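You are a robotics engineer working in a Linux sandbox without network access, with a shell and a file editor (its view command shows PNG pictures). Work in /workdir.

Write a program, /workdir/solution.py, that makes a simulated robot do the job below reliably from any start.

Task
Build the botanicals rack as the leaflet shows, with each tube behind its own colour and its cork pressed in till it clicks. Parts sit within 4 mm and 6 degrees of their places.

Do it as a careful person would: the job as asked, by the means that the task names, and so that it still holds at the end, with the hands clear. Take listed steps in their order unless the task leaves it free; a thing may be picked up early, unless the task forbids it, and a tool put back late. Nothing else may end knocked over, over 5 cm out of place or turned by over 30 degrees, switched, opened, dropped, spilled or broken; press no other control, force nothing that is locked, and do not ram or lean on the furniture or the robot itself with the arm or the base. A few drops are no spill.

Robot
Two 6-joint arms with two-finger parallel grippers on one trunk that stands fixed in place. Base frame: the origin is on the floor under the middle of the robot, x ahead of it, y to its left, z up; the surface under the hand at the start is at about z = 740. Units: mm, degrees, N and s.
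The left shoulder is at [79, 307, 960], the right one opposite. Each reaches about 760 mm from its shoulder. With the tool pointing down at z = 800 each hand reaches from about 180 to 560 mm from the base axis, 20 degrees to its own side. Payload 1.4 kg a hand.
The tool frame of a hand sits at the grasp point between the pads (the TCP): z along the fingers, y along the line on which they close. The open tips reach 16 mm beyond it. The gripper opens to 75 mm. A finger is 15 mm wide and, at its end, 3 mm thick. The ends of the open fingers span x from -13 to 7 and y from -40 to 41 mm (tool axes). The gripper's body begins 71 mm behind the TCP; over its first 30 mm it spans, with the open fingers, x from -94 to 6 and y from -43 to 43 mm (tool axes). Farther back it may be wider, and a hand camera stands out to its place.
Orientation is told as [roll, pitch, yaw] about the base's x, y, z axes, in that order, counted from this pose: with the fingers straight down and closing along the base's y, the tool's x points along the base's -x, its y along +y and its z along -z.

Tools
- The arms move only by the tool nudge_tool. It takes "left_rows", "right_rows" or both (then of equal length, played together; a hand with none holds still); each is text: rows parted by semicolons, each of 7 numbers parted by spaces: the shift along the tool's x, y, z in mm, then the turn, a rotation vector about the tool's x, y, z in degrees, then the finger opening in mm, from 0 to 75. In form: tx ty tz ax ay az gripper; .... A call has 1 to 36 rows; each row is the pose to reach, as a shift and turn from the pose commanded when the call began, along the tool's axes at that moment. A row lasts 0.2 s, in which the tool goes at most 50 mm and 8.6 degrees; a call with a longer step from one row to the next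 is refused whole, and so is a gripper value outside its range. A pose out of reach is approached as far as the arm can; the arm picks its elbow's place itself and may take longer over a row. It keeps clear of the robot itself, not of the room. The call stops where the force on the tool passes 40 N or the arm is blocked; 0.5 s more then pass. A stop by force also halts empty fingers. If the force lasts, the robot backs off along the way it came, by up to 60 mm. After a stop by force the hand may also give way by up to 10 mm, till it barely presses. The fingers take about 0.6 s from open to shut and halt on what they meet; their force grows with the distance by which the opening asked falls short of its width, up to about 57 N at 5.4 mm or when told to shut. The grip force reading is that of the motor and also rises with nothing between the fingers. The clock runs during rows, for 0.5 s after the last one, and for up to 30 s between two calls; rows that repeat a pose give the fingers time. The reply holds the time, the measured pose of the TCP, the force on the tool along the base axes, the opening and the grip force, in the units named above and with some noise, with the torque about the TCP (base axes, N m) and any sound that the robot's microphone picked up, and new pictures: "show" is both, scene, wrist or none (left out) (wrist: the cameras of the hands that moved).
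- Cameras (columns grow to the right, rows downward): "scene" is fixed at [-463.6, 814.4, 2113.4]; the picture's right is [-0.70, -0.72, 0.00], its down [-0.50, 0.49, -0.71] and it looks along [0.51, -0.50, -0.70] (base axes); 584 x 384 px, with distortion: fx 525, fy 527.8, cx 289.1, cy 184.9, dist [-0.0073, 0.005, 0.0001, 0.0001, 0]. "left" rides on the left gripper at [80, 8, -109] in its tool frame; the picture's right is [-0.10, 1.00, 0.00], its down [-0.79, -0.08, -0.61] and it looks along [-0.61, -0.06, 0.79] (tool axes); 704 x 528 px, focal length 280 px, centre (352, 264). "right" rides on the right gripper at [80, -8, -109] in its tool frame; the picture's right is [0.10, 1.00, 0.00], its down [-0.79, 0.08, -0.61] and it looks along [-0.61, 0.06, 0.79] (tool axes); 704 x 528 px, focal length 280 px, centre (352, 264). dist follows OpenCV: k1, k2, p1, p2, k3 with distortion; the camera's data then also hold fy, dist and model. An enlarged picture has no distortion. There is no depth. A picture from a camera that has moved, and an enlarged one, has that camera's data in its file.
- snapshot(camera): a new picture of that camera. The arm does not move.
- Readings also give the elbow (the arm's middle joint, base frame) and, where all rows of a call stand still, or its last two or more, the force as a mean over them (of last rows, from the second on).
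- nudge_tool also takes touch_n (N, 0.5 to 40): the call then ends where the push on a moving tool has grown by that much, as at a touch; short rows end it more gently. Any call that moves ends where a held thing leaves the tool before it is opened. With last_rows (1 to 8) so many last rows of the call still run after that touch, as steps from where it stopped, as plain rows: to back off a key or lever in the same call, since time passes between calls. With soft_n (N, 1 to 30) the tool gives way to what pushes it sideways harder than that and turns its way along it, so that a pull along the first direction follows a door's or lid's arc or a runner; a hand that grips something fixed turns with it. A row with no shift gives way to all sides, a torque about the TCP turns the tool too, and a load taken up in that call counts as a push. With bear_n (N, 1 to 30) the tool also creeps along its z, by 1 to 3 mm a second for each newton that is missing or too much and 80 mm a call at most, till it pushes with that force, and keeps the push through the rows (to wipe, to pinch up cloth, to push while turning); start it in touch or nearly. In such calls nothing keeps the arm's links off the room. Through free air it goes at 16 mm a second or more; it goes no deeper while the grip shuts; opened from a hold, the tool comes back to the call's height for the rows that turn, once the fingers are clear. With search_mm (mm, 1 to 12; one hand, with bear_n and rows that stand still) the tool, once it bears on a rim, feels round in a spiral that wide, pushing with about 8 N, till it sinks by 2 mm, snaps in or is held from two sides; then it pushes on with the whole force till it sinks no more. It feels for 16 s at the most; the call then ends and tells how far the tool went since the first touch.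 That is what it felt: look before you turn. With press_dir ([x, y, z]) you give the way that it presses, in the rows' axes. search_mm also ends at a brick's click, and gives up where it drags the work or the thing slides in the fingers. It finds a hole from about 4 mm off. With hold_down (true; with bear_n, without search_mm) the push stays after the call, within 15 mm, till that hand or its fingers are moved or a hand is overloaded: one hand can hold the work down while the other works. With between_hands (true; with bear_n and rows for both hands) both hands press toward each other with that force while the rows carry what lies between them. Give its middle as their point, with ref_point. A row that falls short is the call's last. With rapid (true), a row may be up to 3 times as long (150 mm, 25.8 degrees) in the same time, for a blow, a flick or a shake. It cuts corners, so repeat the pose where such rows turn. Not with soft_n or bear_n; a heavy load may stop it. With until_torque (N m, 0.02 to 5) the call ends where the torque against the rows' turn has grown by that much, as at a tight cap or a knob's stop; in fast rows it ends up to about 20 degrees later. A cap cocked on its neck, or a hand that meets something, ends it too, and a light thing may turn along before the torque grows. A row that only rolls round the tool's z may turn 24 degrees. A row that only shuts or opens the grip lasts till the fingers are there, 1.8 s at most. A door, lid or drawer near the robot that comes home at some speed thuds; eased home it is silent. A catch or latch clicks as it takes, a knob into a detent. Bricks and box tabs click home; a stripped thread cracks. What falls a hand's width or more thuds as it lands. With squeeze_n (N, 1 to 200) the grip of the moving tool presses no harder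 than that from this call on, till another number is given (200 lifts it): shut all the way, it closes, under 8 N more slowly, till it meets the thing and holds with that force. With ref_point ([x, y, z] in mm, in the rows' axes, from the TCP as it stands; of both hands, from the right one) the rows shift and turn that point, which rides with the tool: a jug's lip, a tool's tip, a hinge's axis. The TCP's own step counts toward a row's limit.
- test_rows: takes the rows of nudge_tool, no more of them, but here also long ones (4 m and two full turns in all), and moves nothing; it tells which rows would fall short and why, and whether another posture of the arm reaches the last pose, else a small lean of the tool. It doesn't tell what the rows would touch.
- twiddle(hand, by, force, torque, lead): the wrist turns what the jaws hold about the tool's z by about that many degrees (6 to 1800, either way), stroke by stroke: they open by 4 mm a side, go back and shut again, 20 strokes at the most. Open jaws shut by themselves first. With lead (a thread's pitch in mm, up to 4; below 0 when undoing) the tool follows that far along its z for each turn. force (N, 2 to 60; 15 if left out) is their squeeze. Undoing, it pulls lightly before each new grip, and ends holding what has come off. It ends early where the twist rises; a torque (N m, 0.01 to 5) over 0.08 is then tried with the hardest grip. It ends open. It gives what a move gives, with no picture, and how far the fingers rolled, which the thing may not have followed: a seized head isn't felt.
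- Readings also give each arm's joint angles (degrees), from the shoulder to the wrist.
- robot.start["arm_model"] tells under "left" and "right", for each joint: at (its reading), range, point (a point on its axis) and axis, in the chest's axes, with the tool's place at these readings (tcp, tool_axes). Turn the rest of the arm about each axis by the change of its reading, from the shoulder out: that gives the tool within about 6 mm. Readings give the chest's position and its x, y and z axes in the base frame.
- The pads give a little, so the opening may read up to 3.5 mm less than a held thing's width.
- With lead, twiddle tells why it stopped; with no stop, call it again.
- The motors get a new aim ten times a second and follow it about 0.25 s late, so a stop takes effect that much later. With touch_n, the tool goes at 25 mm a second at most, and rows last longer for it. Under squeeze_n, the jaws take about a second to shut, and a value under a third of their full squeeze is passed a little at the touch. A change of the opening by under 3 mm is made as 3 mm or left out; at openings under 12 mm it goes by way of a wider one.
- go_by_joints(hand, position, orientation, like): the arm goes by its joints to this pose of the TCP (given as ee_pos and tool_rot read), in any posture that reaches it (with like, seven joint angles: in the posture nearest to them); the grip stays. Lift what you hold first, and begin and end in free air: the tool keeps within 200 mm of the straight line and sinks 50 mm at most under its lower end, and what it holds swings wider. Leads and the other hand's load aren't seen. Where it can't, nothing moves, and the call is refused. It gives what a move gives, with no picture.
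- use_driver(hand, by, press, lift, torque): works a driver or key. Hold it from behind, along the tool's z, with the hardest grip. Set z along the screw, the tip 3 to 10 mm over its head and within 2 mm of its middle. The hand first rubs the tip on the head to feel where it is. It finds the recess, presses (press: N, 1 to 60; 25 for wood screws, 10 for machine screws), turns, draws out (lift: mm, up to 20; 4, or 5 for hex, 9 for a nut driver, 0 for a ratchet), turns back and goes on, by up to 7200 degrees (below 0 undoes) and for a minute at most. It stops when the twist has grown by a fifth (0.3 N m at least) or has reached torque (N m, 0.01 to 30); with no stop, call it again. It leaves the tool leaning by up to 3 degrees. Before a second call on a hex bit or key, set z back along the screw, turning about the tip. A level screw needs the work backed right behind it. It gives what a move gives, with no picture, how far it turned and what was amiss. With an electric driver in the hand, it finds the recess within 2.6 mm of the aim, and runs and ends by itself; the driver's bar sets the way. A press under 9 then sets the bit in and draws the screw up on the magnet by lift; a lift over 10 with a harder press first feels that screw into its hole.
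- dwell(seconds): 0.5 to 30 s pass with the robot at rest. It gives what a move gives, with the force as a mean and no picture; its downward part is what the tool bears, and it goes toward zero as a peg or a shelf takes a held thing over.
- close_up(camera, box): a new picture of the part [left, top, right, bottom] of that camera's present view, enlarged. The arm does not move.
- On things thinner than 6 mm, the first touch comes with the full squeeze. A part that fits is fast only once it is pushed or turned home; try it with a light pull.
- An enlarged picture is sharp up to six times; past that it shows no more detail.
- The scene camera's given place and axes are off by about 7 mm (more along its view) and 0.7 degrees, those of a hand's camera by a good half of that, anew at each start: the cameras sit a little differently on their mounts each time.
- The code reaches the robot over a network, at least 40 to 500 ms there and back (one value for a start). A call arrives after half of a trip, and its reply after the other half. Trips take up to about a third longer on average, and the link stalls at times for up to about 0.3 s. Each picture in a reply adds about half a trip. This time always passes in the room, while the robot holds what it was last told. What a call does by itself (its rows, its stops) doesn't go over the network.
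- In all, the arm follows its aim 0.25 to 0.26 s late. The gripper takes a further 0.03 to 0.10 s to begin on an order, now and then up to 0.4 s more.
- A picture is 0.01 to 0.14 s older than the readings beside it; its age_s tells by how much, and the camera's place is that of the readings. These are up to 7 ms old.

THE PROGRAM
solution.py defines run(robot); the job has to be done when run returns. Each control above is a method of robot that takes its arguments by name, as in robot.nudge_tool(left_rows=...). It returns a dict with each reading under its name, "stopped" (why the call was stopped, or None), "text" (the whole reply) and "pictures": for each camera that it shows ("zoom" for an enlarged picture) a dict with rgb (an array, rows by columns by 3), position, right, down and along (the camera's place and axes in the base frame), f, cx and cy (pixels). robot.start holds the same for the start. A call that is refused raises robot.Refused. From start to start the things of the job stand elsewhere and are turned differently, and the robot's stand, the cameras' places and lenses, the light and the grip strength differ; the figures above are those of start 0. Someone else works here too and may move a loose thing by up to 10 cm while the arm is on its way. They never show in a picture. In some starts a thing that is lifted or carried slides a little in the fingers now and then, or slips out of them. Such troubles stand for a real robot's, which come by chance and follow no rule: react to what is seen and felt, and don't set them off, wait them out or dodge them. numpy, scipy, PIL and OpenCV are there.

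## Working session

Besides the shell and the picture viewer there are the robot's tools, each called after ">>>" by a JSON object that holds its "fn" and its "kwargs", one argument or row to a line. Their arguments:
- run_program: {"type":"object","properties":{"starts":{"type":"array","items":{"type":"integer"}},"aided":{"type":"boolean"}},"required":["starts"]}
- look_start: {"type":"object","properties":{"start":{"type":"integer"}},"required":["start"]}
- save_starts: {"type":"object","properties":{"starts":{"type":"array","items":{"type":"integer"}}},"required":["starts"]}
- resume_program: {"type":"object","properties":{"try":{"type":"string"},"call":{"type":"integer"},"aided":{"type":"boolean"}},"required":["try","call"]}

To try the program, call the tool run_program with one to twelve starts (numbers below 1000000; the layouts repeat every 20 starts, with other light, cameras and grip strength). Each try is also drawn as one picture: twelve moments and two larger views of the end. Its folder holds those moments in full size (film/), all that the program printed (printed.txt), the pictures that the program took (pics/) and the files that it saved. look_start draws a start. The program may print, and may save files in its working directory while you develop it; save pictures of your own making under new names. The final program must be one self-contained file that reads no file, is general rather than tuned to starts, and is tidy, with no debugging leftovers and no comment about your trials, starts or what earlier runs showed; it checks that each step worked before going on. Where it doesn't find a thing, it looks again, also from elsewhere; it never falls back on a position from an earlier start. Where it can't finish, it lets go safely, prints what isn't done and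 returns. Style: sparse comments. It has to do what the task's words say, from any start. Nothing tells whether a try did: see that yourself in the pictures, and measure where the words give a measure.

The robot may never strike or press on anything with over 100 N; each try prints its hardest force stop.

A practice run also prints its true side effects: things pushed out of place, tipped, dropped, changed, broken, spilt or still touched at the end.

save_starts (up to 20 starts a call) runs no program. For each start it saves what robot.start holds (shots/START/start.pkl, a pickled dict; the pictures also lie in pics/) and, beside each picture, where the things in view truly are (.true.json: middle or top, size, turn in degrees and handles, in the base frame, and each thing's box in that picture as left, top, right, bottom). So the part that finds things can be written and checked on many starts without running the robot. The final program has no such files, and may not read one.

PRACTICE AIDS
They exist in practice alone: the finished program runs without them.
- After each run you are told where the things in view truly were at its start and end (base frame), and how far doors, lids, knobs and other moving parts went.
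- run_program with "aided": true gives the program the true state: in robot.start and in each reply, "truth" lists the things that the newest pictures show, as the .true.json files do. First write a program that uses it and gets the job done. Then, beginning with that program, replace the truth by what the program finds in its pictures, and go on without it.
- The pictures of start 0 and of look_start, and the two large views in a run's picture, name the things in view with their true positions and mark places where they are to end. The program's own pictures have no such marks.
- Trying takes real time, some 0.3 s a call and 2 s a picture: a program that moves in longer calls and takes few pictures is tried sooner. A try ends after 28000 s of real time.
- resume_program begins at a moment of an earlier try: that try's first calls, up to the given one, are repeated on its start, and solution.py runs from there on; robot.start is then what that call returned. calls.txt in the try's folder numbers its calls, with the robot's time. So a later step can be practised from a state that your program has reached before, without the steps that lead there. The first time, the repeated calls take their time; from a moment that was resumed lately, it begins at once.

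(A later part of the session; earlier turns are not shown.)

View /tmp/m.png

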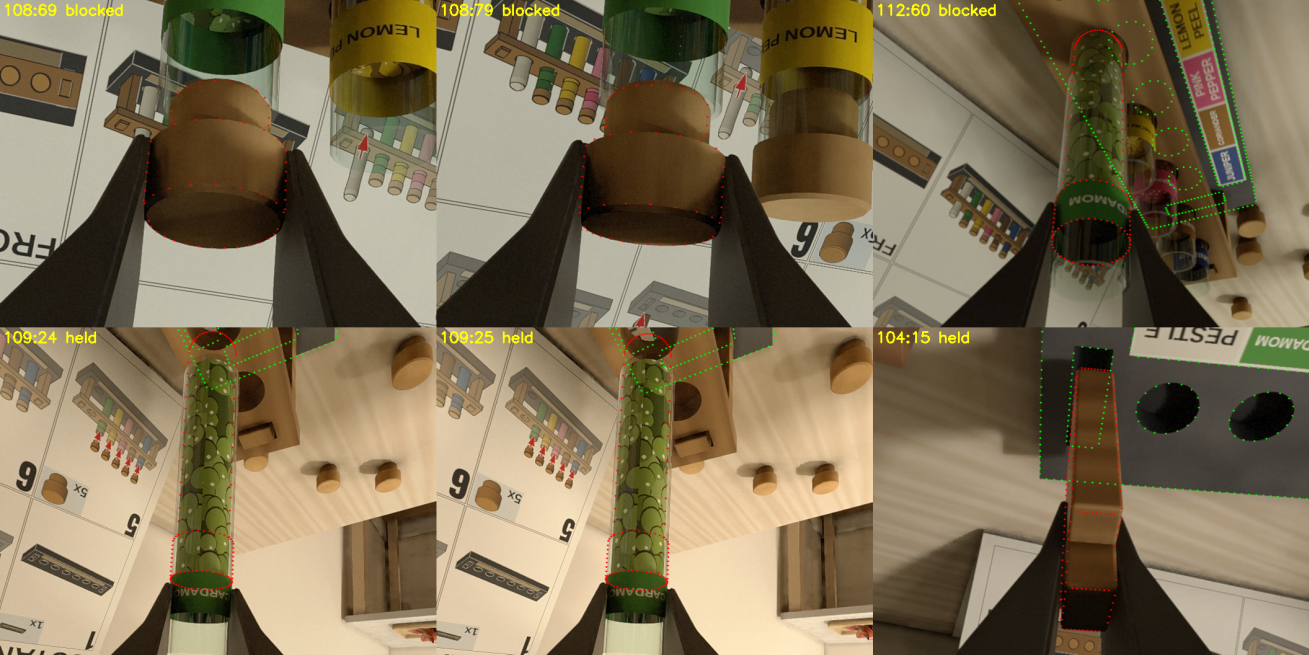

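```bash
cd /workdir; ls; wc -l dev/p*.py; cat dev/build.sh; cat dev/p7_job.py
```

```text
__pycache__
dev
pics
runs
shots
solution.py
start0
  176 dev/p1_geom.py
  383 dev/p2_see.py
  145 dev/p3_things.py
  242 dev/p4_robot.py
  117 dev/p5_scene.py
  162 dev/p6_plan.py
  592 dev/p7_job.py
 1817 total
#!/bin/bash
cd /workdir; cat dev/p[1-9]_*.py $(for f in "$@"; do echo dev/$f.py; done) > solution.py; python3 -m py_compile solution.py && wc -l solution.py


# ------------------------------------------------------------- the job

SURVEYS = (((265, 330, 1000, 0, 4), (410, 330, 1000, 5, 8), (420, 170, 985, -25, 12),
            (400, -10, 960, -15, 25), (350, 60, 975, -55, 5), (270, 90, 990, 0, 3)),
           ((325, 480, 985, 25, 5), (440, 400, 980, -30, 12), (450, 260, 975, 30, 15),
            (380, 90, 965, 20, 15), (330, 0, 965, -40, 10), (265, 220, 975, -30, 0)))
STOCK = ((LEAFLET, 1), (RAIL, 1), (BLOCK, 1), (SIDE, 2), (CORK, 5))
IN_HAND = spread([0.6, 1.2, 0.6], [1.5, 0.7, 3])
NEARLY = spread([0.5, 0.5, 2], [2.5, 2.5, 2])
ON_SIDES = spread([0.3, 0.3, 0.3], [0.8, 0.8, 0.5])
IN_HOLE = spread([1, 1, 1], [1, 1, 0.7])
ON_RIM = spread([2.5, 2.5, 2], [1.5, 1.5, 1])
CORNER_FIRST = shift(y=3) @ frame(exp_rot([6 * DEG, 0, 0]))
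ALONG_SLOT = [(0, -4), (0, 0), (1.6, 0), (-1.6, 0), (3.2, 0), (-3.2, 0)]
SPIRAL = [0.3 * a * np.array([np.cos(a), np.sin(a)]) for a in 3.9 * np.sqrt(np.arange(18))]


def slips(roll, pitch, across, down):
    """Ways in which a part may have moved between the pads, and how unlikely each is."""
    ranges = roll, pitch, [0], across, [0], down
    sizes = np.array(list(itertools.product(*ranges))) / [1, 1.5, 1, 1.5, 1, 4]
    return step_grid(*ranges), np.log1p(sizes ** 2) @ [1, 2.5, 0, 2.5, 0, 1]


SLIDES = slips([0], [0], np.arange(-6, 6.1, 1), np.arange(-5, 19))
SWINGS = slips(np.arange(-1.2, 1.3, 0.3), np.arange(-12, 12.1, 0.3), [0], [0])
TIPPINGS = slips([0], np.arange(-12, 12.1, 1.5), np.arange(-6, 6.1, 1.5), np.arange(-4.5, 19, 1.5))


def fit_held(views, kind, hold):
    """A held part's pose in the tool's axes; hold is the tool's pose in the part's when it was taken."""
    views = [copy.copy(view) for view in views]
    for view in views:
        view.cam = view.mount
    pinch = tool_pose((0, 0, GRIPS[kind].tip + 4), GRIPS[kind].heading)
    prior = adjoint(inv(pinch)).T @ IN_HAND @ adjoint(inv(pinch))
    stages = {TUBE: [(band_edges, SLIDES, 1), (tube_edges, SWINGS, 0.7)],
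              RAIL: [(rail_edges, SLIDES, 1), (rail_edges, SWINGS, 0.7)]}
    T = inv(hold)
    for edges, (steps, doubt), grain in stages.get(kind, [(kind.edges, TIPPINGS, 1.5)]):
        T = snap(views, T, edges, pinch @ steps @ inv(pinch), (), grain, doubt * len(views))
    return fit_pose(views, T, kind.edges, prior, (3, 2, 2, 2))


class Job:
    def __init__(self, robot):
        self.link = Link(robot)
        self.calibration = Calibration(robot.start)
        self.arms = [Arm(self.link, self.calibration, hand) for hand in HANDS]
        self.things = [Thing(PLATFORM, frame(None, robot.start["chest position"]))]
        self.base = self.ground = None
        self.surveys, self.tries, self.silent = 0, 0, []

    def all(self, kind):
        return [thing for thing in self.things if thing.kind is kind]

    def named(self, name):
        return next(thing for thing in self.things if thing.name == name)

    def held(self, arm):
        return next((thing for thing in self.things if thing.holder is arm), None)

    def forget(self, thing):
        self.things.remove(thing)
        for other in [other for other in self.things if other.holder is thing]:
            self.forget(other)

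    def open_places(self):
        return [place for place in PLACES if all(thing.place is not place for thing in self.things)]

    def goal_of(self, place):
        return self.named(place.holder).pose() @ place.seat

    # ---- getting about

    def check_grip(self, arm):
        thing = self.held(arm)
        if thing and not -5 < arm.width() - GRIPS[thing.kind].width < 2:
            raise Trouble(f"the {thing.name} has slipped")

    def travel(self, arm, goal):
        held = self.held(arm)
        cloud = hand_cloud(round(max(arm.width(), arm.opening)), SIGN[arm.hand])
        if held:
            cloud = np.vstack([cloud, apply(held.local, cloud_of(held.kind))])
        way = route(arm, goal, cloud, solids_of(self.things, held))
        if way is None:
            raise Trouble("no clear way for the hand")
        say('travel', arm.hand, *[T[:3, 3].round() for T in way])  #D
        for corner in way:
            for _ in range(3):
                stopped = arm.move(corner, pace=35)["stopped"]
                if stopped:
                    raise Trouble(f"the {arm.hand} arm was stopped on its way: {stopped}")
                self.check_grip(arm)
                if norm(arm.pose()[:3, 3] - corner[:3, 3]) < 6:
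                    break
            else:
                raise Trouble(f"the {arm.hand} arm falls short")

    def park(self, arm):
        T = tool_pose((280, SIGN[arm.hand] * 430, 1010), SIGN[arm.hand] * 25, 12)
        if self.held(arm):
            T = tool_pose((340, SIGN[arm.hand] * 430, 1000), SIGN[arm.hand] * 25, max(arm.tilt(), 5))
        if norm(arm.pose()[:3, 3] - T[:3, 3]) > 40:
            self.travel(arm, T)

    def use(self, arm):
        for other in self.arms:
            if other is not arm:
                self.park(other)

    # ---- looking

    def sweep(self, arm):
        self.use(arm)
        self.park(arm)
        sign, views = SIGN[arm.hand], []
        arm.opening = 75.0
        for x, y, z, yaw, tilt in SURVEYS[self.surveys % 2]:
            arm.move(tool_pose((x, sign * y, z), sign * yaw, tilt), pace=45)
            views.append(arm.look())
        return views

    def calibrate(self):
        """Learns the cameras' mounts and the arms' errors from the base; gives the views, or none if it fails."""
        self.calibration.reset()
        views, first = [], True
        for arm in self.arms:
            taken, agreed = self.sweep(arm), []
            arm.mount = fit_mount(taken, arm.nominal)
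            for view in taken[::-1]:
                fit = search_base(arm.place_view(view))
                if fit.good > 0.6 and fit.count > 100:
                    if first:
                        self.calibration.set_base(fit.T)
                    first = False
                    agreed.append(self.calibration.learn(view, fit, True))
                    say('  learn', arm.hand, agreed[-1], fit.good, fit.count)  #D
            if sum(agreed) < 2 or not all(agreed[:2]):
                return []
            views += [(arm, view) for view in taken]
        self.base = Thing(BASE, standing(*self.calibration.x[42:]))
        self.things.append(self.base)
        return [arm.place_view(view) for arm, view in views]

    def survey(self):
        """Looks over the table with the free hands and brings the picture of it up to date."""
        if self.base is None:
            views = self.calibrate()
        else:
            views = [view for arm in self.arms if not self.held(arm) for view in self.sweep(arm)]
        self.surveys += 1
        if not views:
            raise Trouble("the base was not seen well enough")
        self.locate_base(views)
        self.locate(views)
        feet = np.vstack([apply(thing.pose(), thing.kind.corners)[:, :2] for thing in self.things[1:]
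                          if thing.holder is None]).astype(np.float32)
        self.ground = cv2.convexHull(feet if self.ground is None else np.vstack([feet, self.ground[:, 0]]))

    def locate_base(self, views):
        solids = solids_of(self.things, self.base)
        near = best_views(views, BASE, self.base.pose(), solids, 4)
        fit = fit_pose(near, self.base.pose(), base_edges, spread(0.5, 6), (10, 7, 5, 3, 3), solids)
        say('  base', fit.good, fit.count, dstep(inv(self.base.pose()) @ fit.T))  #D
        if fit.good < 0.5:
            fit = max((search_base(view) for view in views), key=lambda fit: (fit.good > 0.45) * fit.good * fit.count)
            if fit.good < 0.45:
                raise Trouble("the base was not found")
        self.base.put(upright(fit.T, TABLE))

    def locate(self, views):
        """Checks the loose parts against the views and searches for those that are missing."""
        for thing in [thing for thing in self.things if thing.holder is None]:
            if thing.kind not in (PLATFORM, BASE, LEAFLET):
                fit, worth = rate(views, thing.kind, thing.pose(), solids_of(self.things, thing))
                say('  check', thing.name, worth, dstep(inv(thing.pose()) @ fit.T))  #D
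                if worth > 0.6:
                    thing.put(upright(fit.T, TABLE))
                else:
                    self.forget(thing)
        for kind, count in STOCK:
            if len(self.all(kind)) < count:
                found = find(views, kind, count - len(self.all(kind)), self.things)
                if kind is BLOCK and found:
                    found += find_tubes(views, found[0], [thing.name for thing in self.things])
                self.things += found

    def see_rack(self, views, prior=spread(0.7, 5)):
        """Fits the base, with the rail once that is on it."""
        rails = [rail for rail in self.all(RAIL) if rail.place]

        def edges_of(eye):
            return np.vstack([base_edges(eye)] + [moved(rail.local, rail_edges(apply(inv(rail.local), eye)))
                                                  for rail in rails])

        fit = fit_pose(views, self.base.pose(), edges_of, prior, (8, 5, 3, 2, 2), solids_of(self.things, self.base))
        say('  rack', fit.good, fit.count, dstep(inv(self.base.pose()) @ fit.T))  #D
        if fit.good > 0.5 and fit.count > 40:
            self.base.put(fit.T)
        elif fit.good < 0.35 and fit.count > 100:
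            keep('rack', views[0], 'base', fit.T)  #D
            raise Trouble("the rack is not where it was")

    def see_mounted(self, views, thing, prior):
        fit = fit_pose(views, thing.pose(), thing.kind.edges, prior, (6, 4, 3, 2, 2),
                       solids_of(self.things, thing), self.goal_of(thing.place))
        say('  mounted', thing.name, fit.good, fit.count, dstep(inv(self.goal_of(thing.place)) @ fit.T))  #D
        thing.put(fit.T, thing.holder)

    def check_seated(self, views, thing):
        """Raises Trouble if a part that was let go is gone, leans or rests on a rim."""
        seat, solids = self.goal_of(thing.place), solids_of(self.things, thing)
        fits = [fit_pose(views, seat @ shift(z=z), thing.kind.edges, ON_RIM, (5, 3, 2, 2), solids)
                for z in [0] + thing.place.entries]
        fit = max(fits, key=lambda fit: fit.good + 0.1 * (fit is fits[0]))
        say('SEATED', thing.name, *[f.good for f in fits], fit.count, dstep(inv(seat) @ fit.T))  #D
        keep('seated', views[-1], thing.kind.name, fit.T, self.base.pose())  #D
        if fit.good < 0.4 and fit.count > 30:
            self.forget(thing)
            raise Trouble(f"the {thing.name} is not in its place")
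        if fit is not fits[0] or lean_of(inv(seat) @ fit.T) > 5:
            thing.place = None
            thing.put(fit.T, thing.holder)
            raise Trouble(f"the {thing.name} is not down in its place")

    def see_standing(self, arm, thing):
        """Finds a part again from above; a tube also has to show its own colour."""
        view = arm.look()
        for part in [thing.holder, thing] if thing.holder in self.all(BLOCK) else [thing]:
            solids = solids_of(self.things, part)
            fit = fit_standing(view, part.kind, part.pose(), solids)
            keep('stand', view, part.kind.name, fit.T)  #D
            say('  stand', part.name, fit.good, fit.count, dstep(inv(part.pose()) @ fit.T))  #D
            if fit.good > 0.5:
                part.put(fit.T, part.holder)
            elif part is thing or fit.count > 60:
                raise Trouble(f"the {part.name} is not where it was")
        if thing.name in LABELS:
            scores = colour_scores([view], thing.pose(), solids)
            say('  colour', scores)  #D
            if scores[LABELS.index(thing.name)] < scores.max() - 0.3:
                self.forget(thing.holder or thing)
                raise Trouble(f"that is not the {thing.name} one")

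    def see_closely(self, arm, thing):
        """Refines a standing part's pose from between the fingers."""
        views = [arm.look(), arm.look_closely(apply(thing.pose(), thing.kind.corners))]
        fit = fit_pose(views, thing.pose(), thing.kind.edges, NEARLY, (4, 3, 2, 2), solids_of(self.things, thing),
                       upright(thing.pose()))
        keep('close', views[1], thing.kind.name, fit.T)  #D
        say('  close', thing.name, fit.good, fit.count, dstep(inv(thing.pose()) @ fit.T))  #D
        if fit.good < 0.4:
            raise Trouble(f"the {thing.name} is not between the fingers")
        thing.put(fit.T, thing.holder)

    def see_held(self, arm, thing, view):
        """Finds a part in the hand; earlier views count as long as it has not slid since."""
        fit = fit_held([view], thing.kind, arm.hold)
        if norm((inv(fit.T) - inv(thing.local))[:3, 3]) > 3:
            arm.views = []
        arm.views = arm.views[-2:] + [view]
        if len(arm.views) > 1:
            fit = fit_held(arm.views, thing.kind, arm.hold)
        say('  held', fit.good, fit.count, len(arm.views), dstep(arm.hold @ fit.T))  #D
        keep('held', view, thing.kind.name, arm.pose() @ fit.T, self.base.pose(), arm.hold)  #D
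        thing.local = fit.T

    # ---- handling

    def pick(self, arm, thing, tilt):
        grip, kind = GRIPS[thing.kind], thing.kind
        hold, opening = grip.hold(tilt), grip.width + grip.slack
        stance = best_stance(arm, kind, thing.pose(), hold, opening, solids_of(self.things, thing), 60)[1]

        def grasp(lift=0.0):
            T = min(turned(kind, thing.pose()), key=lambda T: abs(wrap(yaw_of(T) - yaw_of(stance))))
            return standing(T[0, 3], T[1, 3], yaw_of(T if kind.period else stance), T[2, 3] + lift) @ hold

        self.use(arm)
        arm.opening = opening
        self.travel(arm, grasp(kind.height - grip.tip + 30))
        self.see_standing(arm, thing)
        arm.settle(grasp(kind.height - grip.tip + 12), 2, 1, 3)
        if arm.move(grasp(6), pace=15, touch_n=15)["stopped"]:
            raise Trouble(f"the hand met something over the {thing.name}")
        self.see_closely(arm, thing)
        if arm.settle(grasp()) > 3.5:
            raise Trouble(f"the hand does not get to the {thing.name}")
        arm.grip(0)
        miss = apply(inv(grasp()), arm.pose()[:3, 3])
        say('grasp miss', miss, arm.width())  #D
        if not -5 < arm.width() - grip.width < 2:
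            arm.grip(opening)
            raise Trouble(f"the fingers missed the {thing.name}")
        arm.hold, arm.views = hold @ shift(miss[0], 0, miss[2]), []
        thing.put(arm.pose() @ inv(arm.hold), arm)
        self.tries = 0
        arm.nudge(40 * UP)
        self.check_grip(arm)

    def let_go(self, arm, thing, holder, T, slack):
        """Relaxes the arm, opens the hand and lifts it clear of the part, which stays at T."""
        grip = GRIPS[thing.kind]
        for _ in range(2):
            arm.push(-0.5 * UP, thing.pose()[:3, 3])
        arm.grip(grip.width + slack)
        say('OPEN', thing.name, dstep(inv(upright(thing.pose())) @ thing.pose())[:2], thing.pose()[:3, 3] - T[:3, 3])  #D
        thing.put(T, holder)
        arm.nudge((thing.kind.height - grip.tip + 35) * UP, 10)

    def touch_down(self, arm, most):
        """Lowers the hand till it bears on something."""
        for _ in range(int(most / 2.5) + 6):
            if arm.nudge(-2.5 * UP, rest=1)["stopped"] or arm.bears():
                return
        raise Trouble("nothing is under the hand")

    def put_down(self, arm, thing, stance):
        self.use(arm)
        self.travel(arm, shift(z=35) @ stance @ inv(thing.local))
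        self.see_held(arm, thing, arm.look_closely(apply(thing.pose(), thing.kind.corners)))
        arm.settle(shift(z=10) @ stance @ inv(thing.local), 2, 0.6)
        self.touch_down(arm, 25)
        self.let_go(arm, thing, None, upright(thing.pose(), TABLE), GRIPS[thing.kind].slack)
        self.see_standing(arm, thing)

    def stance_for(self, arm, thing, T, rise):
        return best_stance(arm, thing.kind, T, inv(thing.local), GRIPS[thing.kind].width + RELEASE,
                           solids_of(self.things, thing), rise)

    def set_aside(self, arm, thing):
        """Stands a held part on the nearest good spot of the table."""
        spots = sorted(free_spots(thing.kind, self.ground, solids_of(self.things, thing)),
                       key=lambda T: norm(T[:2, 3] - thing.pose()[:2, 3]))
        for least, spot in itertools.product((15, 5), spots):
            worth, stance = self.stance_for(arm, thing, spot, 60)
            if worth > least:
                return self.put_down(arm, thing, stance)
        raise Trouble(f"no room to put the {thing.name} down")

    def line_up(self, arm, thing, holder, seat, depth):
        """Brings a held part to just over its opening; gives the pose that it is to reach."""
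        rails = [rail for rail in self.all(RAIL) if rail.place and holder is self.base]

        def goal():
            T = holder.pose() @ seat
            for rail in rails:
                x, y, z = apply(inv(T) @ rail.pose(), [seat[0, 3], 0, 12])
                T = T @ frame(exp_rot([-y / z, x / z, 0]))
            return T

        def over(height):
            return goal() @ shift(z=depth + height) @ inv(thing.local)

        if thing.kind is RAIL:
            across = goal()[:3, 1] * np.sign(goal()[0, 1])
            self.travel(arm, shift(*(-60 * across)) @ over(25))
            self.see_rack([arm.look()])
        self.travel(arm, over(36))
        for height, then in ((36, 20), (20, 9), (9, None)):
            views = [arm.look()]
            if thing.kind is RAIL:
                self.see_rack(views, spread(0.2, 1))
            else:
                self.see_rack(views)
                mouth = apply(goal(), box_corners((-20, 20), (-25, 25), [depth]))
                views.append(arm.look_closely(np.vstack([mouth, apply(thing.pose(), thing.kind.corners)])))
                self.see_rack(views)
            for rail in rails:
                self.see_mounted(views, rail, ON_SIDES)
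            if holder is not self.base:
                self.see_mounted(views, holder, IN_HOLE)
            self.see_held(arm, thing, views[-1])
            say('  at', height, dstep(inv(goal()) @ thing.pose()))  #D
            if then:
                arm.settle(over(then), 2, 0.6, 2)
                self.check_grip(arm)
        return goal()

    def feel(self, arm, thing, goal, foot, aims):
        """Slides the foot of a part that rests on a rim to each aim in turn; True once it sinks."""
        turn, force = thing.pose()[:3, :3], 1.5

        def at():
            return apply(inv(goal) @ thing.pose(), foot) - foot

        rim = at()[2]
        for aim in aims:
            for _ in range(6):
                before, point = at(), apply(thing.pose(), foot)
                way = aim - before[:2]
                if norm(way) < 0.6:
                    break
                stay = frame(turn, point - turn @ foot) @ inv(thing.local)
                if arm.push(goal[:3, :3] @ np.r_[force * unit(way), -2.5], point, stay)["stopped"]:
                    return False
                say('   feel', np.array(aim, float), force, at())  #D
                if at()[2] < rim - 2.2:
                    return True
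                gone = (at() - before)[:2] @ unit(way)
                force = np.clip(force + 0.5 * (min(norm(way), 1.2) - gone), 0.7, 4.5)
        return False

    def lower(self, arm, thing, goal, entries, aims):
        """Lets a held part down till it bears in its seat; entries are the heights of the rims on its way."""
        feet = np.array([[-SLOT_X, 0, 0], [SLOT_X, 0, 0]] if thing.kind is RAIL else [[0, 0, 0]])
        aim = np.zeros(2)
        for _ in range(60):
            off = inv(goal) @ thing.pose()
            at, lead, heights = off[:3, 3], goal[:3, :3].T @ arm.lead(), apply(off, feet)[:, 2]
            say('   creep', at, lead, arm.load(), dstep(off)[:3])  #D
            if at[2] < -12:
                break
            if not arm.bears():
                most = 3.5 if at[2] < entries[0] - 2 else 6
                sideways = np.clip(lead[:2] + 0.7 * (aim - at[:2]), -most, most)
                stride = 3.0 if any(-7 < at[2] - level < 11 for level in entries + [0]) else 8.0
                if arm.nudge(goal[:3, :3] @ np.r_[sideways - lead[:2], -stride], rest=1)["stopped"]:
                    break
            elif heights.max() < entries[-1] / 2:
                return
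            else:
                keep('blocked', arm.look_closely(apply(thing.pose(), thing.kind.corners)), thing.kind.name, thing.pose(), self.base.pose(), arm.hold)  #D
                if not self.feel(arm, thing, goal, feet[heights.argmax()], aims):
                    break
                aim = apply(inv(goal), thing.pose()[:3, 3])[:2]
                say('CAUGHT', thing.name, aim)  #D
                arm.push(-UP, thing.pose()[:3, 3])
        arm.push(np.zeros(3), thing.pose()[:3, 3])
        arm.nudge((entries[0] - at[2] + 15) * UP)
        raise Trouble(f"the {thing.name} does not go in")

    def press(self, arm, point, most):
        """Pushes straight down, harder and harder, till a click is heard."""
        start = arm.pose()[2, 3]
        for force in range(6, most + 1, 2):
            if self.link.clicked or start - arm.pose()[2, 3] > 3 + 0.35 * force:
                break
            stopped = arm.push(-force * UP, point)["stopped"]
            say('   press', force, arm.get('contact_force'), start - arm.pose()[2, 3], self.link.clicked)  #D
            if stopped:
                break

    def press_from_above(self, arm, cork):
        """Presses a cork home with the shut fingertips."""
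        tool = arm.pose()
        top = apply(cork.pose(), [0, 0, CORK.height])
        arm.grip(0)
        arm.settle(frame(tool[:3, :3], top + 10 * UP) @ shift(z=-16))
        self.touch_down(arm, 18)
        self.press(arm, top, 36)
        for _ in range(2):
            arm.push(np.zeros(3), top)
        arm.nudge(30 * UP)

    def insert(self, arm, thing, place):
        holder = self.named(place.holder)
        stance = self.stance_for(arm, thing, self.goal_of(place), place.entries[0] + 40)[1]
        self.tries += 1
        if stance is None or self.tries > 2:
            return self.set_aside(arm, thing)
        self.use(arm)
        seat, entries = inv(holder.pose()) @ stance, place.entries
        if thing.kind is SIDE:
            goal = self.line_up(arm, thing, holder, seat @ shift(z=3) @ CORNER_FIRST, entries[0])
            self.lower(arm, thing, goal, [entries[0], entries[0] - 4], ALONG_SLOT)
            goal = holder.pose() @ seat
            arm.push(-UP, thing.pose()[:3, 3], frame(goal[:3, :3], thing.pose()[:3, 3]) @ inv(thing.local))
        else:
            goal = self.line_up(arm, thing, holder, seat, entries[0])
        self.link.clicked = False
        if thing.kind is CORK:
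            self.lower(arm, thing, goal @ shift(z=2), [entries[0] - 2], SPIRAL)
            self.press(arm, thing.pose()[:3, 3], 24)
        else:
            self.lower(arm, thing, goal, entries, SPIRAL)
            arm.push(-4 * UP, thing.pose()[:3, 3])
        self.let_go(arm, thing, holder, self.goal_of(place), RELEASE)
        thing.place = place
        views = [arm.look(), arm.look_closely(apply(thing.pose(), thing.kind.corners))]
        self.see_rack(views)
        self.check_seated(views, thing)
        if thing.kind is CORK and not self.link.clicked:
            self.press_from_above(arm, thing)
            if not self.link.clicked:
                self.silent.append(place.holder)

    # ---- the order of work

    def relay(self, things, goal, rise):
        """The best (worth, part, arm, tilt, spot) for passing a part on by way of the table."""
        best = (-np.inf,)
        for thing in things:
            kind, solids = thing.kind, solids_of(self.things, thing)
            spots = sorted(free_spots(kind, self.ground, solids),
                           key=lambda T: max(norm(T[:3, 3] - arm.chain.points[0]) for arm in self.arms))
            for spot in spots[:150 if kind.period else 8]:
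                onward = best_carry(self.arms, kind, spot, goal, rise, solids)[0]
                if onward > best[0]:
                    worth, arm, tilt = best_carry(self.arms, kind, thing.pose(), spot, 60, solids)
                    if min(worth, onward) > best[0]:
                        best = (min(worth, onward), thing, arm, tilt, spot)
        return best

    def advance(self, places):
        """Takes one step toward filling one of these places."""
        for arm in self.arms:
            thing = self.held(arm)
            if thing:
                fitting = [place for place in places if place.name == thing.name]
                if not fitting:
                    return self.set_aside(arm, thing)
                return self.insert(arm, thing, max(fitting, key=lambda place: self.stance_for(
                    arm, thing, self.goal_of(place), place.entries[0] + 40)[0]))
        loose = [thing for thing in self.things if not thing.place and any(thing.name == p.name for p in places)]
        if not loose:
            raise Trouble(f"no {places[0].name} was found")
        source, fallback = np.mean([thing.pose() for thing in loose], 0), None
        for place in sorted(places, key=lambda place: -norm((self.goal_of(place) - source)[:3, 3])):
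            goal, rise = self.goal_of(place), place.entries[0] + 40
            things = [thing for thing in loose if thing.name == place.name]
            ways = [(*best_carry(self.arms, thing.kind, thing.pose(), goal, rise, solids_of(self.things, thing)), thing)
                    for thing in things]
            if not ways:
                continue
            worth, arm, tilt, thing = max(ways, key=lambda way: way[0])
            fallback = fallback or (place, things, worth, arm, tilt, thing)
            if worth > 12:
                break
        else:
            place, things, worth, arm, tilt, thing = fallback
            by_table = self.relay(things, self.goal_of(place), place.entries[0] + 40)
            if by_table[0] > worth + 4:
                _, thing, arm, tilt, spot = by_table
                say('RELAY', thing.name, arm.hand, tilt, by_table[0], worth, spot[:2, 3], yaw_of(spot))  #D
                self.pick(arm, thing, tilt)
                return self.put_down(arm, thing, self.stance_for(arm, thing, spot, 55)[1])
            if arm is None:
                raise Trouble(f"the {place.name} is out of reach")
        say('PLAN', thing.name, arm.hand, tilt, worth)  #D
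        self.pick(arm, thing, tilt)
        self.insert(arm, thing, place)

    def recover(self):
        for arm in self.arms:
            thing = self.held(arm)
            if thing and arm.width() < GRIPS[thing.kind].width - 5:
                self.forget(thing)
        self.survey()

    def build(self):
        troubles, unsure = [0] * 5, True
        while places := self.open_places():
            stage = places[0].stage
            ck(self, unsure)  #D
            try:
                if unsure:
                    self.recover()
                    unsure = False
                else:
                    self.advance([place for place in places if place.stage == stage])
            except Trouble as trouble:
                print("Trouble:", trouble)
                say('TROUBLE', trouble)  #D
                troubles[stage] += 1
                if troubles[stage] > 3:
                    return
                unsure = True

    def finish(self):
        """Puts down what the hands hold, takes them clear and tells what is left undone."""
        for arm in self.arms:
            try:
                if self.held(arm):
                    self.set_aside(arm, self.held(arm))
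                self.park(arm)
            except Trouble as trouble:
                print("Trouble:", trouble)
        for place in self.open_places():
            print(f"Not done: the {place.name} is not in its place on the {place.holder}.")
        for name in self.silent:
            print(f"Not done: the cork of the {name} tube did not click.")


def run(robot):
    job = Job(robot)
    job.build()
    job.finish()
```

```bash
cd /workdir; cat dev/p1_geom.py dev/p3_things.py dev/p5_scene.py
```

```text
"""Builds the botanicals rack: sides, rail, tubes, corks, pestle."""
import copy
import functools
import itertools
import re

import cv2
import numpy as np
from scipy.optimize import linear_sum_assignment
from scipy.spatial.transform import Rotation

TABLE = 740.0
HANDS = ("left", "right")
SIGN = {"left": 1, "right": -1}
UP = np.array([0.0, 0.0, 1.0])
DOWNWARD = np.diag([-1.0, 1.0, -1.0])
DEG = np.pi / 180
norm = np.linalg.norm


# ---------------------------------------------------------------- geometry

def cross(a, b):
    return np.array([a[1] * b[2] - a[2] * b[1], a[2] * b[0] - a[0] * b[2], a[0] * b[1] - a[1] * b[0]])


def exp_rot(v):
    return cv2.Rodrigues(np.asarray(v, float).reshape(3, 1))[0]


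def log_rot(R):
    return Rotation.from_matrix(R).as_rotvec()


def rot_y(degrees):
    return exp_rot([0, degrees * DEG, 0])


def rot_z(degrees):
    return exp_rot([0, 0, degrees * DEG])


def frame(R=None, p=(0, 0, 0)):
    T = np.eye(4)
    T[:3, 3] = p
    if R is not None:
        T[:3, :3] = R
    return T


def shift(x=0.0, y=0.0, z=0.0):
    return frame(None, (x, y, z))


def inv(T):
    return frame(T[:3, :3].T, -T[:3, :3].T @ T[:3, 3])


def apply(T, points):
    return np.asarray(points, float) @ T[:3, :3].T + T[:3, 3]


def step_frame(x):
    return frame(exp_rot(x[:3]), x[3:6])


def frame_step(T):
    return np.r_[log_rot(T[:3, :3]), T[:3, 3]]


def adjoint(T):
    """Carries a small step (turn, shift) from T's own axes to its parent's."""
    R, A = T[:3, :3], np.zeros((6, 6))
    A[:3, :3] = A[3:, 3:] = R
    A[3:, :3] = np.cross(T[:3, 3], R.T).T
    return A


def standing(x, y, yaw, z=TABLE):
    return frame(rot_z(yaw), (x, y, z))


def yaw_of(T):
    return np.degrees(np.arctan2(T[1, 0], T[0, 0]))


def lean_of(T):
    return np.degrees(np.arccos(np.clip(T[2, 2], -1, 1)))


def wrap(angle, period=360):
    return (angle + period / 2) % period - period / 2


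def unit(v):
    return v / (norm(v, axis=-1, keepdims=True) + 1e-12)


def tool_pose(p, yaw=0.0, tilt=0.0):
    """Fingers down, leaning by tilt so that they point along the heading yaw."""
    return frame(rot_z(yaw) @ rot_y(-tilt) @ DOWNWARD, p)


def between(A, B, t):
    turn = log_rot(A[:3, :3].T @ B[:3, :3])
    return frame(A[:3, :3] @ exp_rot(turn * t), A[:3, 3] + t * (B[:3, 3] - A[:3, 3]))


def orthonormal(M):
    u, _, vt = np.linalg.svd(M)
    return u @ vt


def spread(turn, move):
    """Information matrix of a pose known to so many degrees and millimetres."""
    return np.diag(1 / np.r_[np.ones(3) * turn * DEG, np.ones(3) * move] ** 2)


def angle_about(axis, u, v):
    u, v = u - axis * (axis @ u), v - axis * (axis @ v)
    return np.arctan2(axis @ cross(u, v), u @ v)


def screw(point, axis, turn):
    R = exp_rot(axis * turn)
    return frame(R, point - R @ point)


class Chain:
    """Kinematics of one arm, from the robot's own arm model."""
    JOINTS = [0, 1, 3, 4, 5, 6]

    def __init__(self, start, hand):
        model = start["arm_model"][hand]
        chest = frame(np.array(start["chest axes"]).T, start["chest position"])
        self.at = np.array(model["at"])[self.JOINTS]
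        self.range = np.array(model["range"])[self.JOINTS]
        self.points = P = apply(chest, np.array(model["point"])[self.JOINTS])
        self.axes = A = unit(np.array(model["axis"])[self.JOINTS] @ chest[:3, :3].T)
        self.home = frame(orthonormal(chest[:3, :3] @ np.array(model["tool_axes"]).T),
                          apply(chest, model["tcp"]))
        self.wrist = P[5] + A[5] * (A[5] @ (P[4] - P[5]))

    def forward(self, q):
        """The tool's pose, and each joint's point and axis."""
        T, points, axes = np.eye(4), [], []
        for point, axis, turn in zip(self.points, self.axes, (q - self.at) * DEG):
            points.append(apply(T, point))
            axes.append(T[:3, :3] @ axis)
            T = T @ screw(point, axis, turn)
        return T @ self.home, np.array(points), np.array(axes)

    def solve(self, T):
        """Joint angles for a pose; out of reach, those of the stretched arm."""
        P, A, M = self.points, self.axes, T @ inv(self.home)
        swing = angle_about(A[0], self.wrist - P[0], apply(M, self.wrist) - P[0])
        M = screw(P[0], A[0], -swing) @ M
        pitch = angle_about(A[1], A[5], M[:3, :3] @ A[5])
        R = exp_rot(A[1] * pitch)
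        upper, fore = P[2] - P[1], P[3] - P[2]
        span = apply(M, self.wrist) - R @ (self.wrist - P[3]) - P[1]
        cos = (span @ span - upper @ upper - fore @ fore) / (2 * norm(upper) * norm(fore))
        bent = angle_about(A[1], upper, fore)
        elbow = np.sign(bent) * np.arccos(np.clip(cos, -1, 1)) - bent
        shoulder = angle_about(A[1], upper + exp_rot(A[1] * elbow) @ fore, span)
        R = R.T @ M[:3, :3]
        lean = angle_about(A[4], A[5], R @ A[5])
        roll = angle_about(A[5], A[4], exp_rot(-A[4] * lean) @ R @ A[4])
        turns = [swing, shoulder, elbow, pitch - shoulder - elbow, lean, roll]
        q = self.at + np.degrees(turns)
        q[[3, 5]] = wrap(q[[3, 5]])
        return q

    def room(self, q):
        """Degrees left to the nearest limit, keeping off the stretched elbow and the folded wrist."""
        return (np.minimum(q - self.range[:, 0], self.range[:, 1] - q) - [0, 0, 28, 0, 25, 0]).min()


# ------------------------------------------------------------- the parts
# Each part's own frame stands in the middle of its underside.

BASE_TOP, SLOT_X, SHOULDER = 24.0, 140.0, 77.0
SLOT_FLOOR, HOLE_FLOOR = 10.0, 10.0
HOLES = np.array([-105.0, -63.0, -21.0, 21.0, 63.0, 105.0])
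LABELS = ("blue", "brown", "pink", "yellow", "green", "white")
BLOCK_PLACES = box_corners((-55, 0, 55), (-30, 30), [5])
BAND = (93.0, 109.0)
BASE_MARKS = np.vstack(
    [rectangle(0, -35, BASE_TOP + 0.2, 126, 11, LIGHT)]
    + [rectangle(s * SLOT_X, 0, BASE_TOP, 7.65, 25.7, DARK, 3) for s in (-1, 1)]
    + [arc(x, 0, BASE_TOP, 13.5, DARK) for x in HOLES])
RAIL_MARKS = np.vstack(
    [rectangle(s * SLOT_X, 0, 12, 7.75, 11.6, ANY, 3) for s in (-1, 1)]
    + [arc(x, 0, 12, 13.5, ANY) for x in HOLES])


def block_of(x, y, low, high):
    return (-x, -y, low), (x, y, high), False


def rod(r, low, high):
    return (-r, -r, low), (r, r, high), True


def unhidden(edges, eye, solid):
    return edges[~hides([(np.eye(4), *solid)], eye, edges[:, :3])]


def base_edges(eye):
    return np.vstack([box_edges((-160, -50, 0), (160, 50, BASE_TOP), eye, DARK), BASE_MARKS])


def rail_edges(eye):
    return np.vstack([box_edges((-160, -25, 0), (160, 25, 12), eye, WARM, radius=0.3), RAIL_MARKS])


def block_edges(eye):
    return box_edges((-85, -56, 0), (85, 56, 36), eye, WARM)


def side_edges(eye):
    """The short edges across the thickness are sampled more closely: they alone tell the place along the face."""
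    body = box_edges((-7, -25, 0), (7, 25, SHOULDER), eye, WARM, ANY, 1.2, 1.2)
    body = body[(abs(body[:, 1]) > 12) | (body[:, 2] < SHOULDER - 2)]
    tenon = box_edges((-7, -11.1, SHOULDER), (7, 11.1, 92), eye, ANY, ANY, 1.2, 1.2)
    edges = np.vstack([unhidden(body, eye, block_of(7, 11.1, SHOULDER, 92)), tenon[tenon[:, 2] > SHOULDER + 1.5]])
    return edges[(abs(edges[:, 3]) > 0.5) | (np.arange(len(edges)) % 3 == 0)]


def cork_edges(eye):
    stem = np.vstack([flanks(9.8, 1, 11, eye, WARM, 2), rim(9.8, 0.5, eye, WARM, True, -1)])
    return np.vstack([unhidden(stem, eye, rod(13.5, 11, 26)), flanks(13.5, 11, 24, eye, WARM, 2),
                      rim(13.5, 11, eye, ANY, True, -1), rim(13.5, 24.1, eye, ANY, True, 1),
                      rim(12.3, 26, eye, WARM, False, 1, 14)])


def band_edges(eye):
    return np.vstack([flanks(12.75, *BAND, eye, ANY, 2), rim(12.75, BAND[0], eye, ANY, True, -1, 18),
                      rim(12.75, BAND[1], eye, LIGHT, True, 1, 22), rim(12.75, BAND[1], eye, ANY, False, 1, 22)])


def tube_edges(eye):
    """The glass hardly shows: the band and the contents stand for the tube."""
    contents = np.vstack([flanks(10.8, 3, BAND[0], eye, ANY, 6), rim(10.8, 1.8, eye, ANY, True, -1, 30)])
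    return np.vstack([band_edges(eye), unhidden(contents, eye, rod(12.75, *BAND))])


def pestle_edges(eye):
    return np.vstack([flanks(12.2, 9, 100, eye, ANY, 4), flanks(12.2, 100, 124, eye, ANY, r_high=13),
                      rim(10.8, 0, eye, ANY, True, -1, 22), rim(11, 133, eye, ANY, False, 1, 18)])


def leaflet_edges(eye):
    return np.vstack([line((-210, 0, 0), (210, 0, 0), (0, -1, 0), ANY, 6)]
                     + [line((s * 210, 0, 0), (s * 210, 96, 265), (s, 0, 0), ANY, 6) for s in (-1, 1)])


def ring(name, weight, r, z, n=6):
    return [(name, (r * np.cos(a), r * np.sin(a), z), weight) for a in np.arange(n) * 2 * np.pi / n]


class Kind:
    """What one sort of part looks like. Its look repeats every period degrees (0: round)."""

    def __init__(self, name, edges, solids, probes, period, turn_step=0, sure=1.1):
        self.name, self.edges, self.solids, self.probes = name, edges, solids, probes
        self.period, self.sure = period, sure
        self.yaws = np.arange(0, period, turn_step) if period else [0]
        self.corners = np.vstack([box_corners(*zip(low, high)) for low, high, _ in solids])
        self.height = self.corners[:, 2].max()
        self.apart = 22 if self.corners[:, 0].max() < 50 else 60
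        turns = np.arange(-3, 4) * turn_step / 2.5 if period else [0]
        self.steps = step_grid([0], [0], turns, np.arange(-12, 13, 3), np.arange(-12, 13, 3), [0])


BASE = Kind("base", base_edges, [block_of(160, 50, 0, BASE_TOP)],
            [p for name, x in zip(LABELS, HOLES) for p in probes_at(name, 1, (x - 8, x + 8), (-39, -31), [BASE_TOP])]
            + probes_at("slate", 0.6, np.linspace(-145, 145, 7), (-12, 15, 38), [BASE_TOP])
            + probes_at("slate", -0.6, np.linspace(-120, 120, 4), (-75, 75), [0]), 360, 3)
RAIL = Kind("rail", rail_edges, [block_of(160, 25, 0, 12)],
            probes_at("wood", 1, np.linspace(-152, 152, 9), (-19, 19), [12])
            + probes_at("wood", -1, np.linspace(-150, 150, 7), (-42, 42), [6])
            + probes_at("wood", -2, (-176, 176), (-12, 12), [6]), 180, 3, 1.4)
BLOCK = Kind("block", block_edges, [block_of(85, 56, 0, 36)],
             probes_at("wood", 1, (-78, -27, 27, 78), (-49, 0, 49), [36])
             + probes_at("vivid", 1, (-78, -27, 27, 78), (-49, 49), [36])
             + probes_at("vivid", 1.5, (-55, 0, 55), (-30, 30), (70, 106))
             + probes_at("wood", -1, np.linspace(-70, 70, 3), (-85, 85), [18])
             + probes_at("wood", -1, (-112, 112), (-35, 0, 35), [18]), 180, 5, 1.0)
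SIDE = Kind("side", side_edges, [block_of(7, 25, 0, SHOULDER), block_of(7, 11.1, SHOULDER, 92)],
            probes_at("wood", 1, [0], (-20, 0, 20), (6, 40, 72)) + probes_at("wood", 2, [0], [0], [88])
            + probes_at("wood", -0.4, (-24, 24), (-12, 12), (6, 72))
            + probes_at("wood", -0.4, [0], (-42, 42), (6, 72)), 180, 15, 1.2)
CORK = Kind("cork", cork_edges, [rod(9.8, 0, 11), rod(13.5, 11, 26)],
            ring("wood", 1, 8, 22) + ring("wood", -0.75, 26, 16, 8), 0, 0, 1.3)
TUBE = Kind("tube", tube_edges, [rod(12.7, 0, 125)], [], 0)
PESTLE = Kind("pestle", pestle_edges, [rod(12.2, 0, 100), rod(13, 100, 137)], [], 0)
LEAFLET = Kind("leaflet", leaflet_edges,
               [((-210, 0.36 * z, z), (210, 193 - 0.36 * z, z + 22), False) for z in range(0, 264, 22)],
               [p for z in (8, 50, 130) for p in probes_at("white", 1, np.linspace(-195, 195, 7), [0.36 * z], [z])]
               + probes_at("white", -1.5, np.linspace(-195, 195, 7), [-14], [0])
               + probes_at("white", -2, (-228, 228), (10, 30), [0]), 360, 3, 0.9)
LEAFLET.yaws = np.arange(-130, -49, 3)
PLATFORM = Kind("platform", None, [((-90, -440, -150), (157, 440, -98), False)], [], 0)
AREA = np.array([190.0, -580.0]), np.array([680.0, 500.0])
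ON_TABLE = np.diag(1 / np.r_[0.5 * DEG, 0.5 * DEG, 10 * DEG, 15, 15, 3] ** 2)


def fit_standing(view, kind, T, solids=(), prior=ON_TABLE):
    """Finds a thing that stands within about 12 mm of T."""
    T = snap([view], T, kind.edges, kind.steps, solids, 3)
    return fit_pose([view], T, kind.edges, prior, (6, 4, 3, 2, 2), solids)


def search_base(view, solids=()):
    best = None
    for _, T in search([view], BASE.probes, (220, -300), (680, 260), 4, BASE.yaws, 2):
        fit = fit_pose([view], T, base_edges, spread(4, 20), (14, 10, 7, 5, 3, 2, 2), solids)
        if best is None or fit.good * fit.count > best.good * best.count:
            best = fit
    return best


# ------------------------------------------------------ where everything is

class Thing:
    """A part, on the table or riding with its holder (another part or an arm)."""

    def __init__(self, kind, T, name=None, holder=None):
        self.kind, self.name = kind, name or kind.name
        self.put(T, holder)
        self.place = None

    def put(self, T, holder=None):
        self.holder = holder
        self.local = T if holder is None else inv(holder.pose()) @ T

    def pose(self):
        return self.local if self.holder is None else self.holder.pose() @ self.local


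def solids_of(things, *but):
    return [(T, *solid) for thing in things if thing not in but
            for T in [thing.pose()] for solid in thing.kind.solids]


def gap(solids, points, most=30.0):
    """The least distance between points and solids, below 0 where they overlap."""
    near, far = points.min(0), points.max(0)
    for T, low, high, is_round in solids:
        middle = T[:3, :3] @ np.add(low, high) / 2 + T[:3, 3]
        half = abs(T[:3, :3]) @ np.subtract(high, low) / 2 + max(most, 0)
        if (middle + half < near).any() or (middle - half > far).any():
            continue
        X = (points - T[:3, 3]) @ T[:3, :3]
        d = np.maximum(low - X, X - high)
        if is_round:
            d = np.c_[np.hypot(X[:, 0], X[:, 1]) - high[0], d[:, 2]]
        most = min(most, (norm(np.maximum(d, 0), axis=1) + np.minimum(d.max(1), 0)).min())
    return most


def wireframe(corners, pitch):
    return np.vstack([np.linspace(a, b, int(norm(b - a) / pitch) + 2)
                      for a, b in itertools.combinations(np.array(corners, float), 2)])


def cloud_of(kind):
    """Points spread over a part."""
    pieces = []
    for low, high, is_round in kind.solids:
        if is_round:
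            pieces += [arc(0, 0, z, high[0], 0, n=8)[:, :3] for z in np.linspace(low[2], high[2], 7)]
        else:
            pieces.append(wireframe(box_corners(*zip(low, high)), 12))
    return np.vstack(pieces)


def upright(T, z=None):
    return standing(T[0, 3], T[1, 3], yaw_of(T), T[2, 3] if z is None else z)


def best_views(views, kind, T, solids, count):
    def worth(view):
        edges = in_sight(view, T, kind.edges(apply(inv(T), view.cam[:3, 3])), solids)[0]
        return len(edges) / norm(view.cam[:3, 3] - T[:3, 3])
    return sorted(views, key=worth, reverse=True)[:count]


def rate(views, kind, T, solids):
    """The best fit of a part that stands near T, and how well the views bear it out."""
    fits = [fit_standing(view, kind, T, solids) for view in best_views(views, kind, T, solids, 3)]
    worths = [fit.good * min(fit.count / 25, 1) for fit in fits]
    return fits[np.argmax(worths)], np.mean(sorted(worths)[-2:])


def find(views, kind, count, known, area=AREA):
    """Up to count standing parts of a kind, clear of the known things, the surest first."""
    solids, cloud, ranked = solids_of(known), cloud_of(kind), []
    for score, T in search(views, kind.probes, *area, 4, kind.yaws, count + 8 + len(known) // 2, kind.apart):
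        if len(ranked) > count + 1 or score < 0.25 or gap(solids, apply(T, cloud)) < -9:
            continue
        fit, worth = rate(views, kind, T, solids)
        ranked.append((score + worth, upright(fit.T, TABLE)))
    found = []
    for worth, T in sorted(ranked, key=lambda pair: -pair[0]):
        say('  find', kind.name, worth, T[:2, 3], yaw_of(T))  #D
        if len(found) < count and worth > kind.sure and gap(solids + solids_of(found), apply(T, cloud)) > -4:
            found.append(Thing(kind, T))
    return found


def colour_scores(views, T, solids):
    """How well the band of a tube standing at T fits each label's colour."""
    total, votes = np.zeros(len(LABELS)), 1e-3
    for view in views:
        eye = apply(inv(T), view.cam[:3, 3])
        a, b = facing(12.8, eye)
        points = apply(T, np.vstack([arc(0, 0, z, 12.8, 0, a + 0.5, b - 0.5, 6)[:, :3] for z in (97, 101, 105)]))
        uv = view.project(points)
        weight = sample(view.free, uv) * ~hides(solids, view.cam[:3, 3], points) * (view.f / norm(eye)) ** 2
        weight *= apply(inv(view.cam), points)[:, 2] > 20
        total += [weight @ sample(view.colour(name), uv) for name in LABELS]
        votes += weight.sum()
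    return total / votes


def find_tubes(views, block, known):
    """The tubes and the pestle in the block, by colour, but for those known to be elsewhere."""
    things = [Thing(TUBE, block.pose() @ shift(*place), holder=block) for place in BLOCK_PLACES]
    scores = np.array([colour_scores(views, thing.pose(), solids_of(things, thing)) for thing in things])
    wanted = [j for j, name in enumerate(LABELS) if name not in known]
    found = []
    for i, j in zip(*linear_sum_assignment(-scores[:, wanted])):
        name = LABELS[wanted[j]]
        found.append(Thing(PESTLE if name == "white" else TUBE, things[i].pose(), name, block))
        say('  tube', i, name, scores[i])  #D
    return found
```

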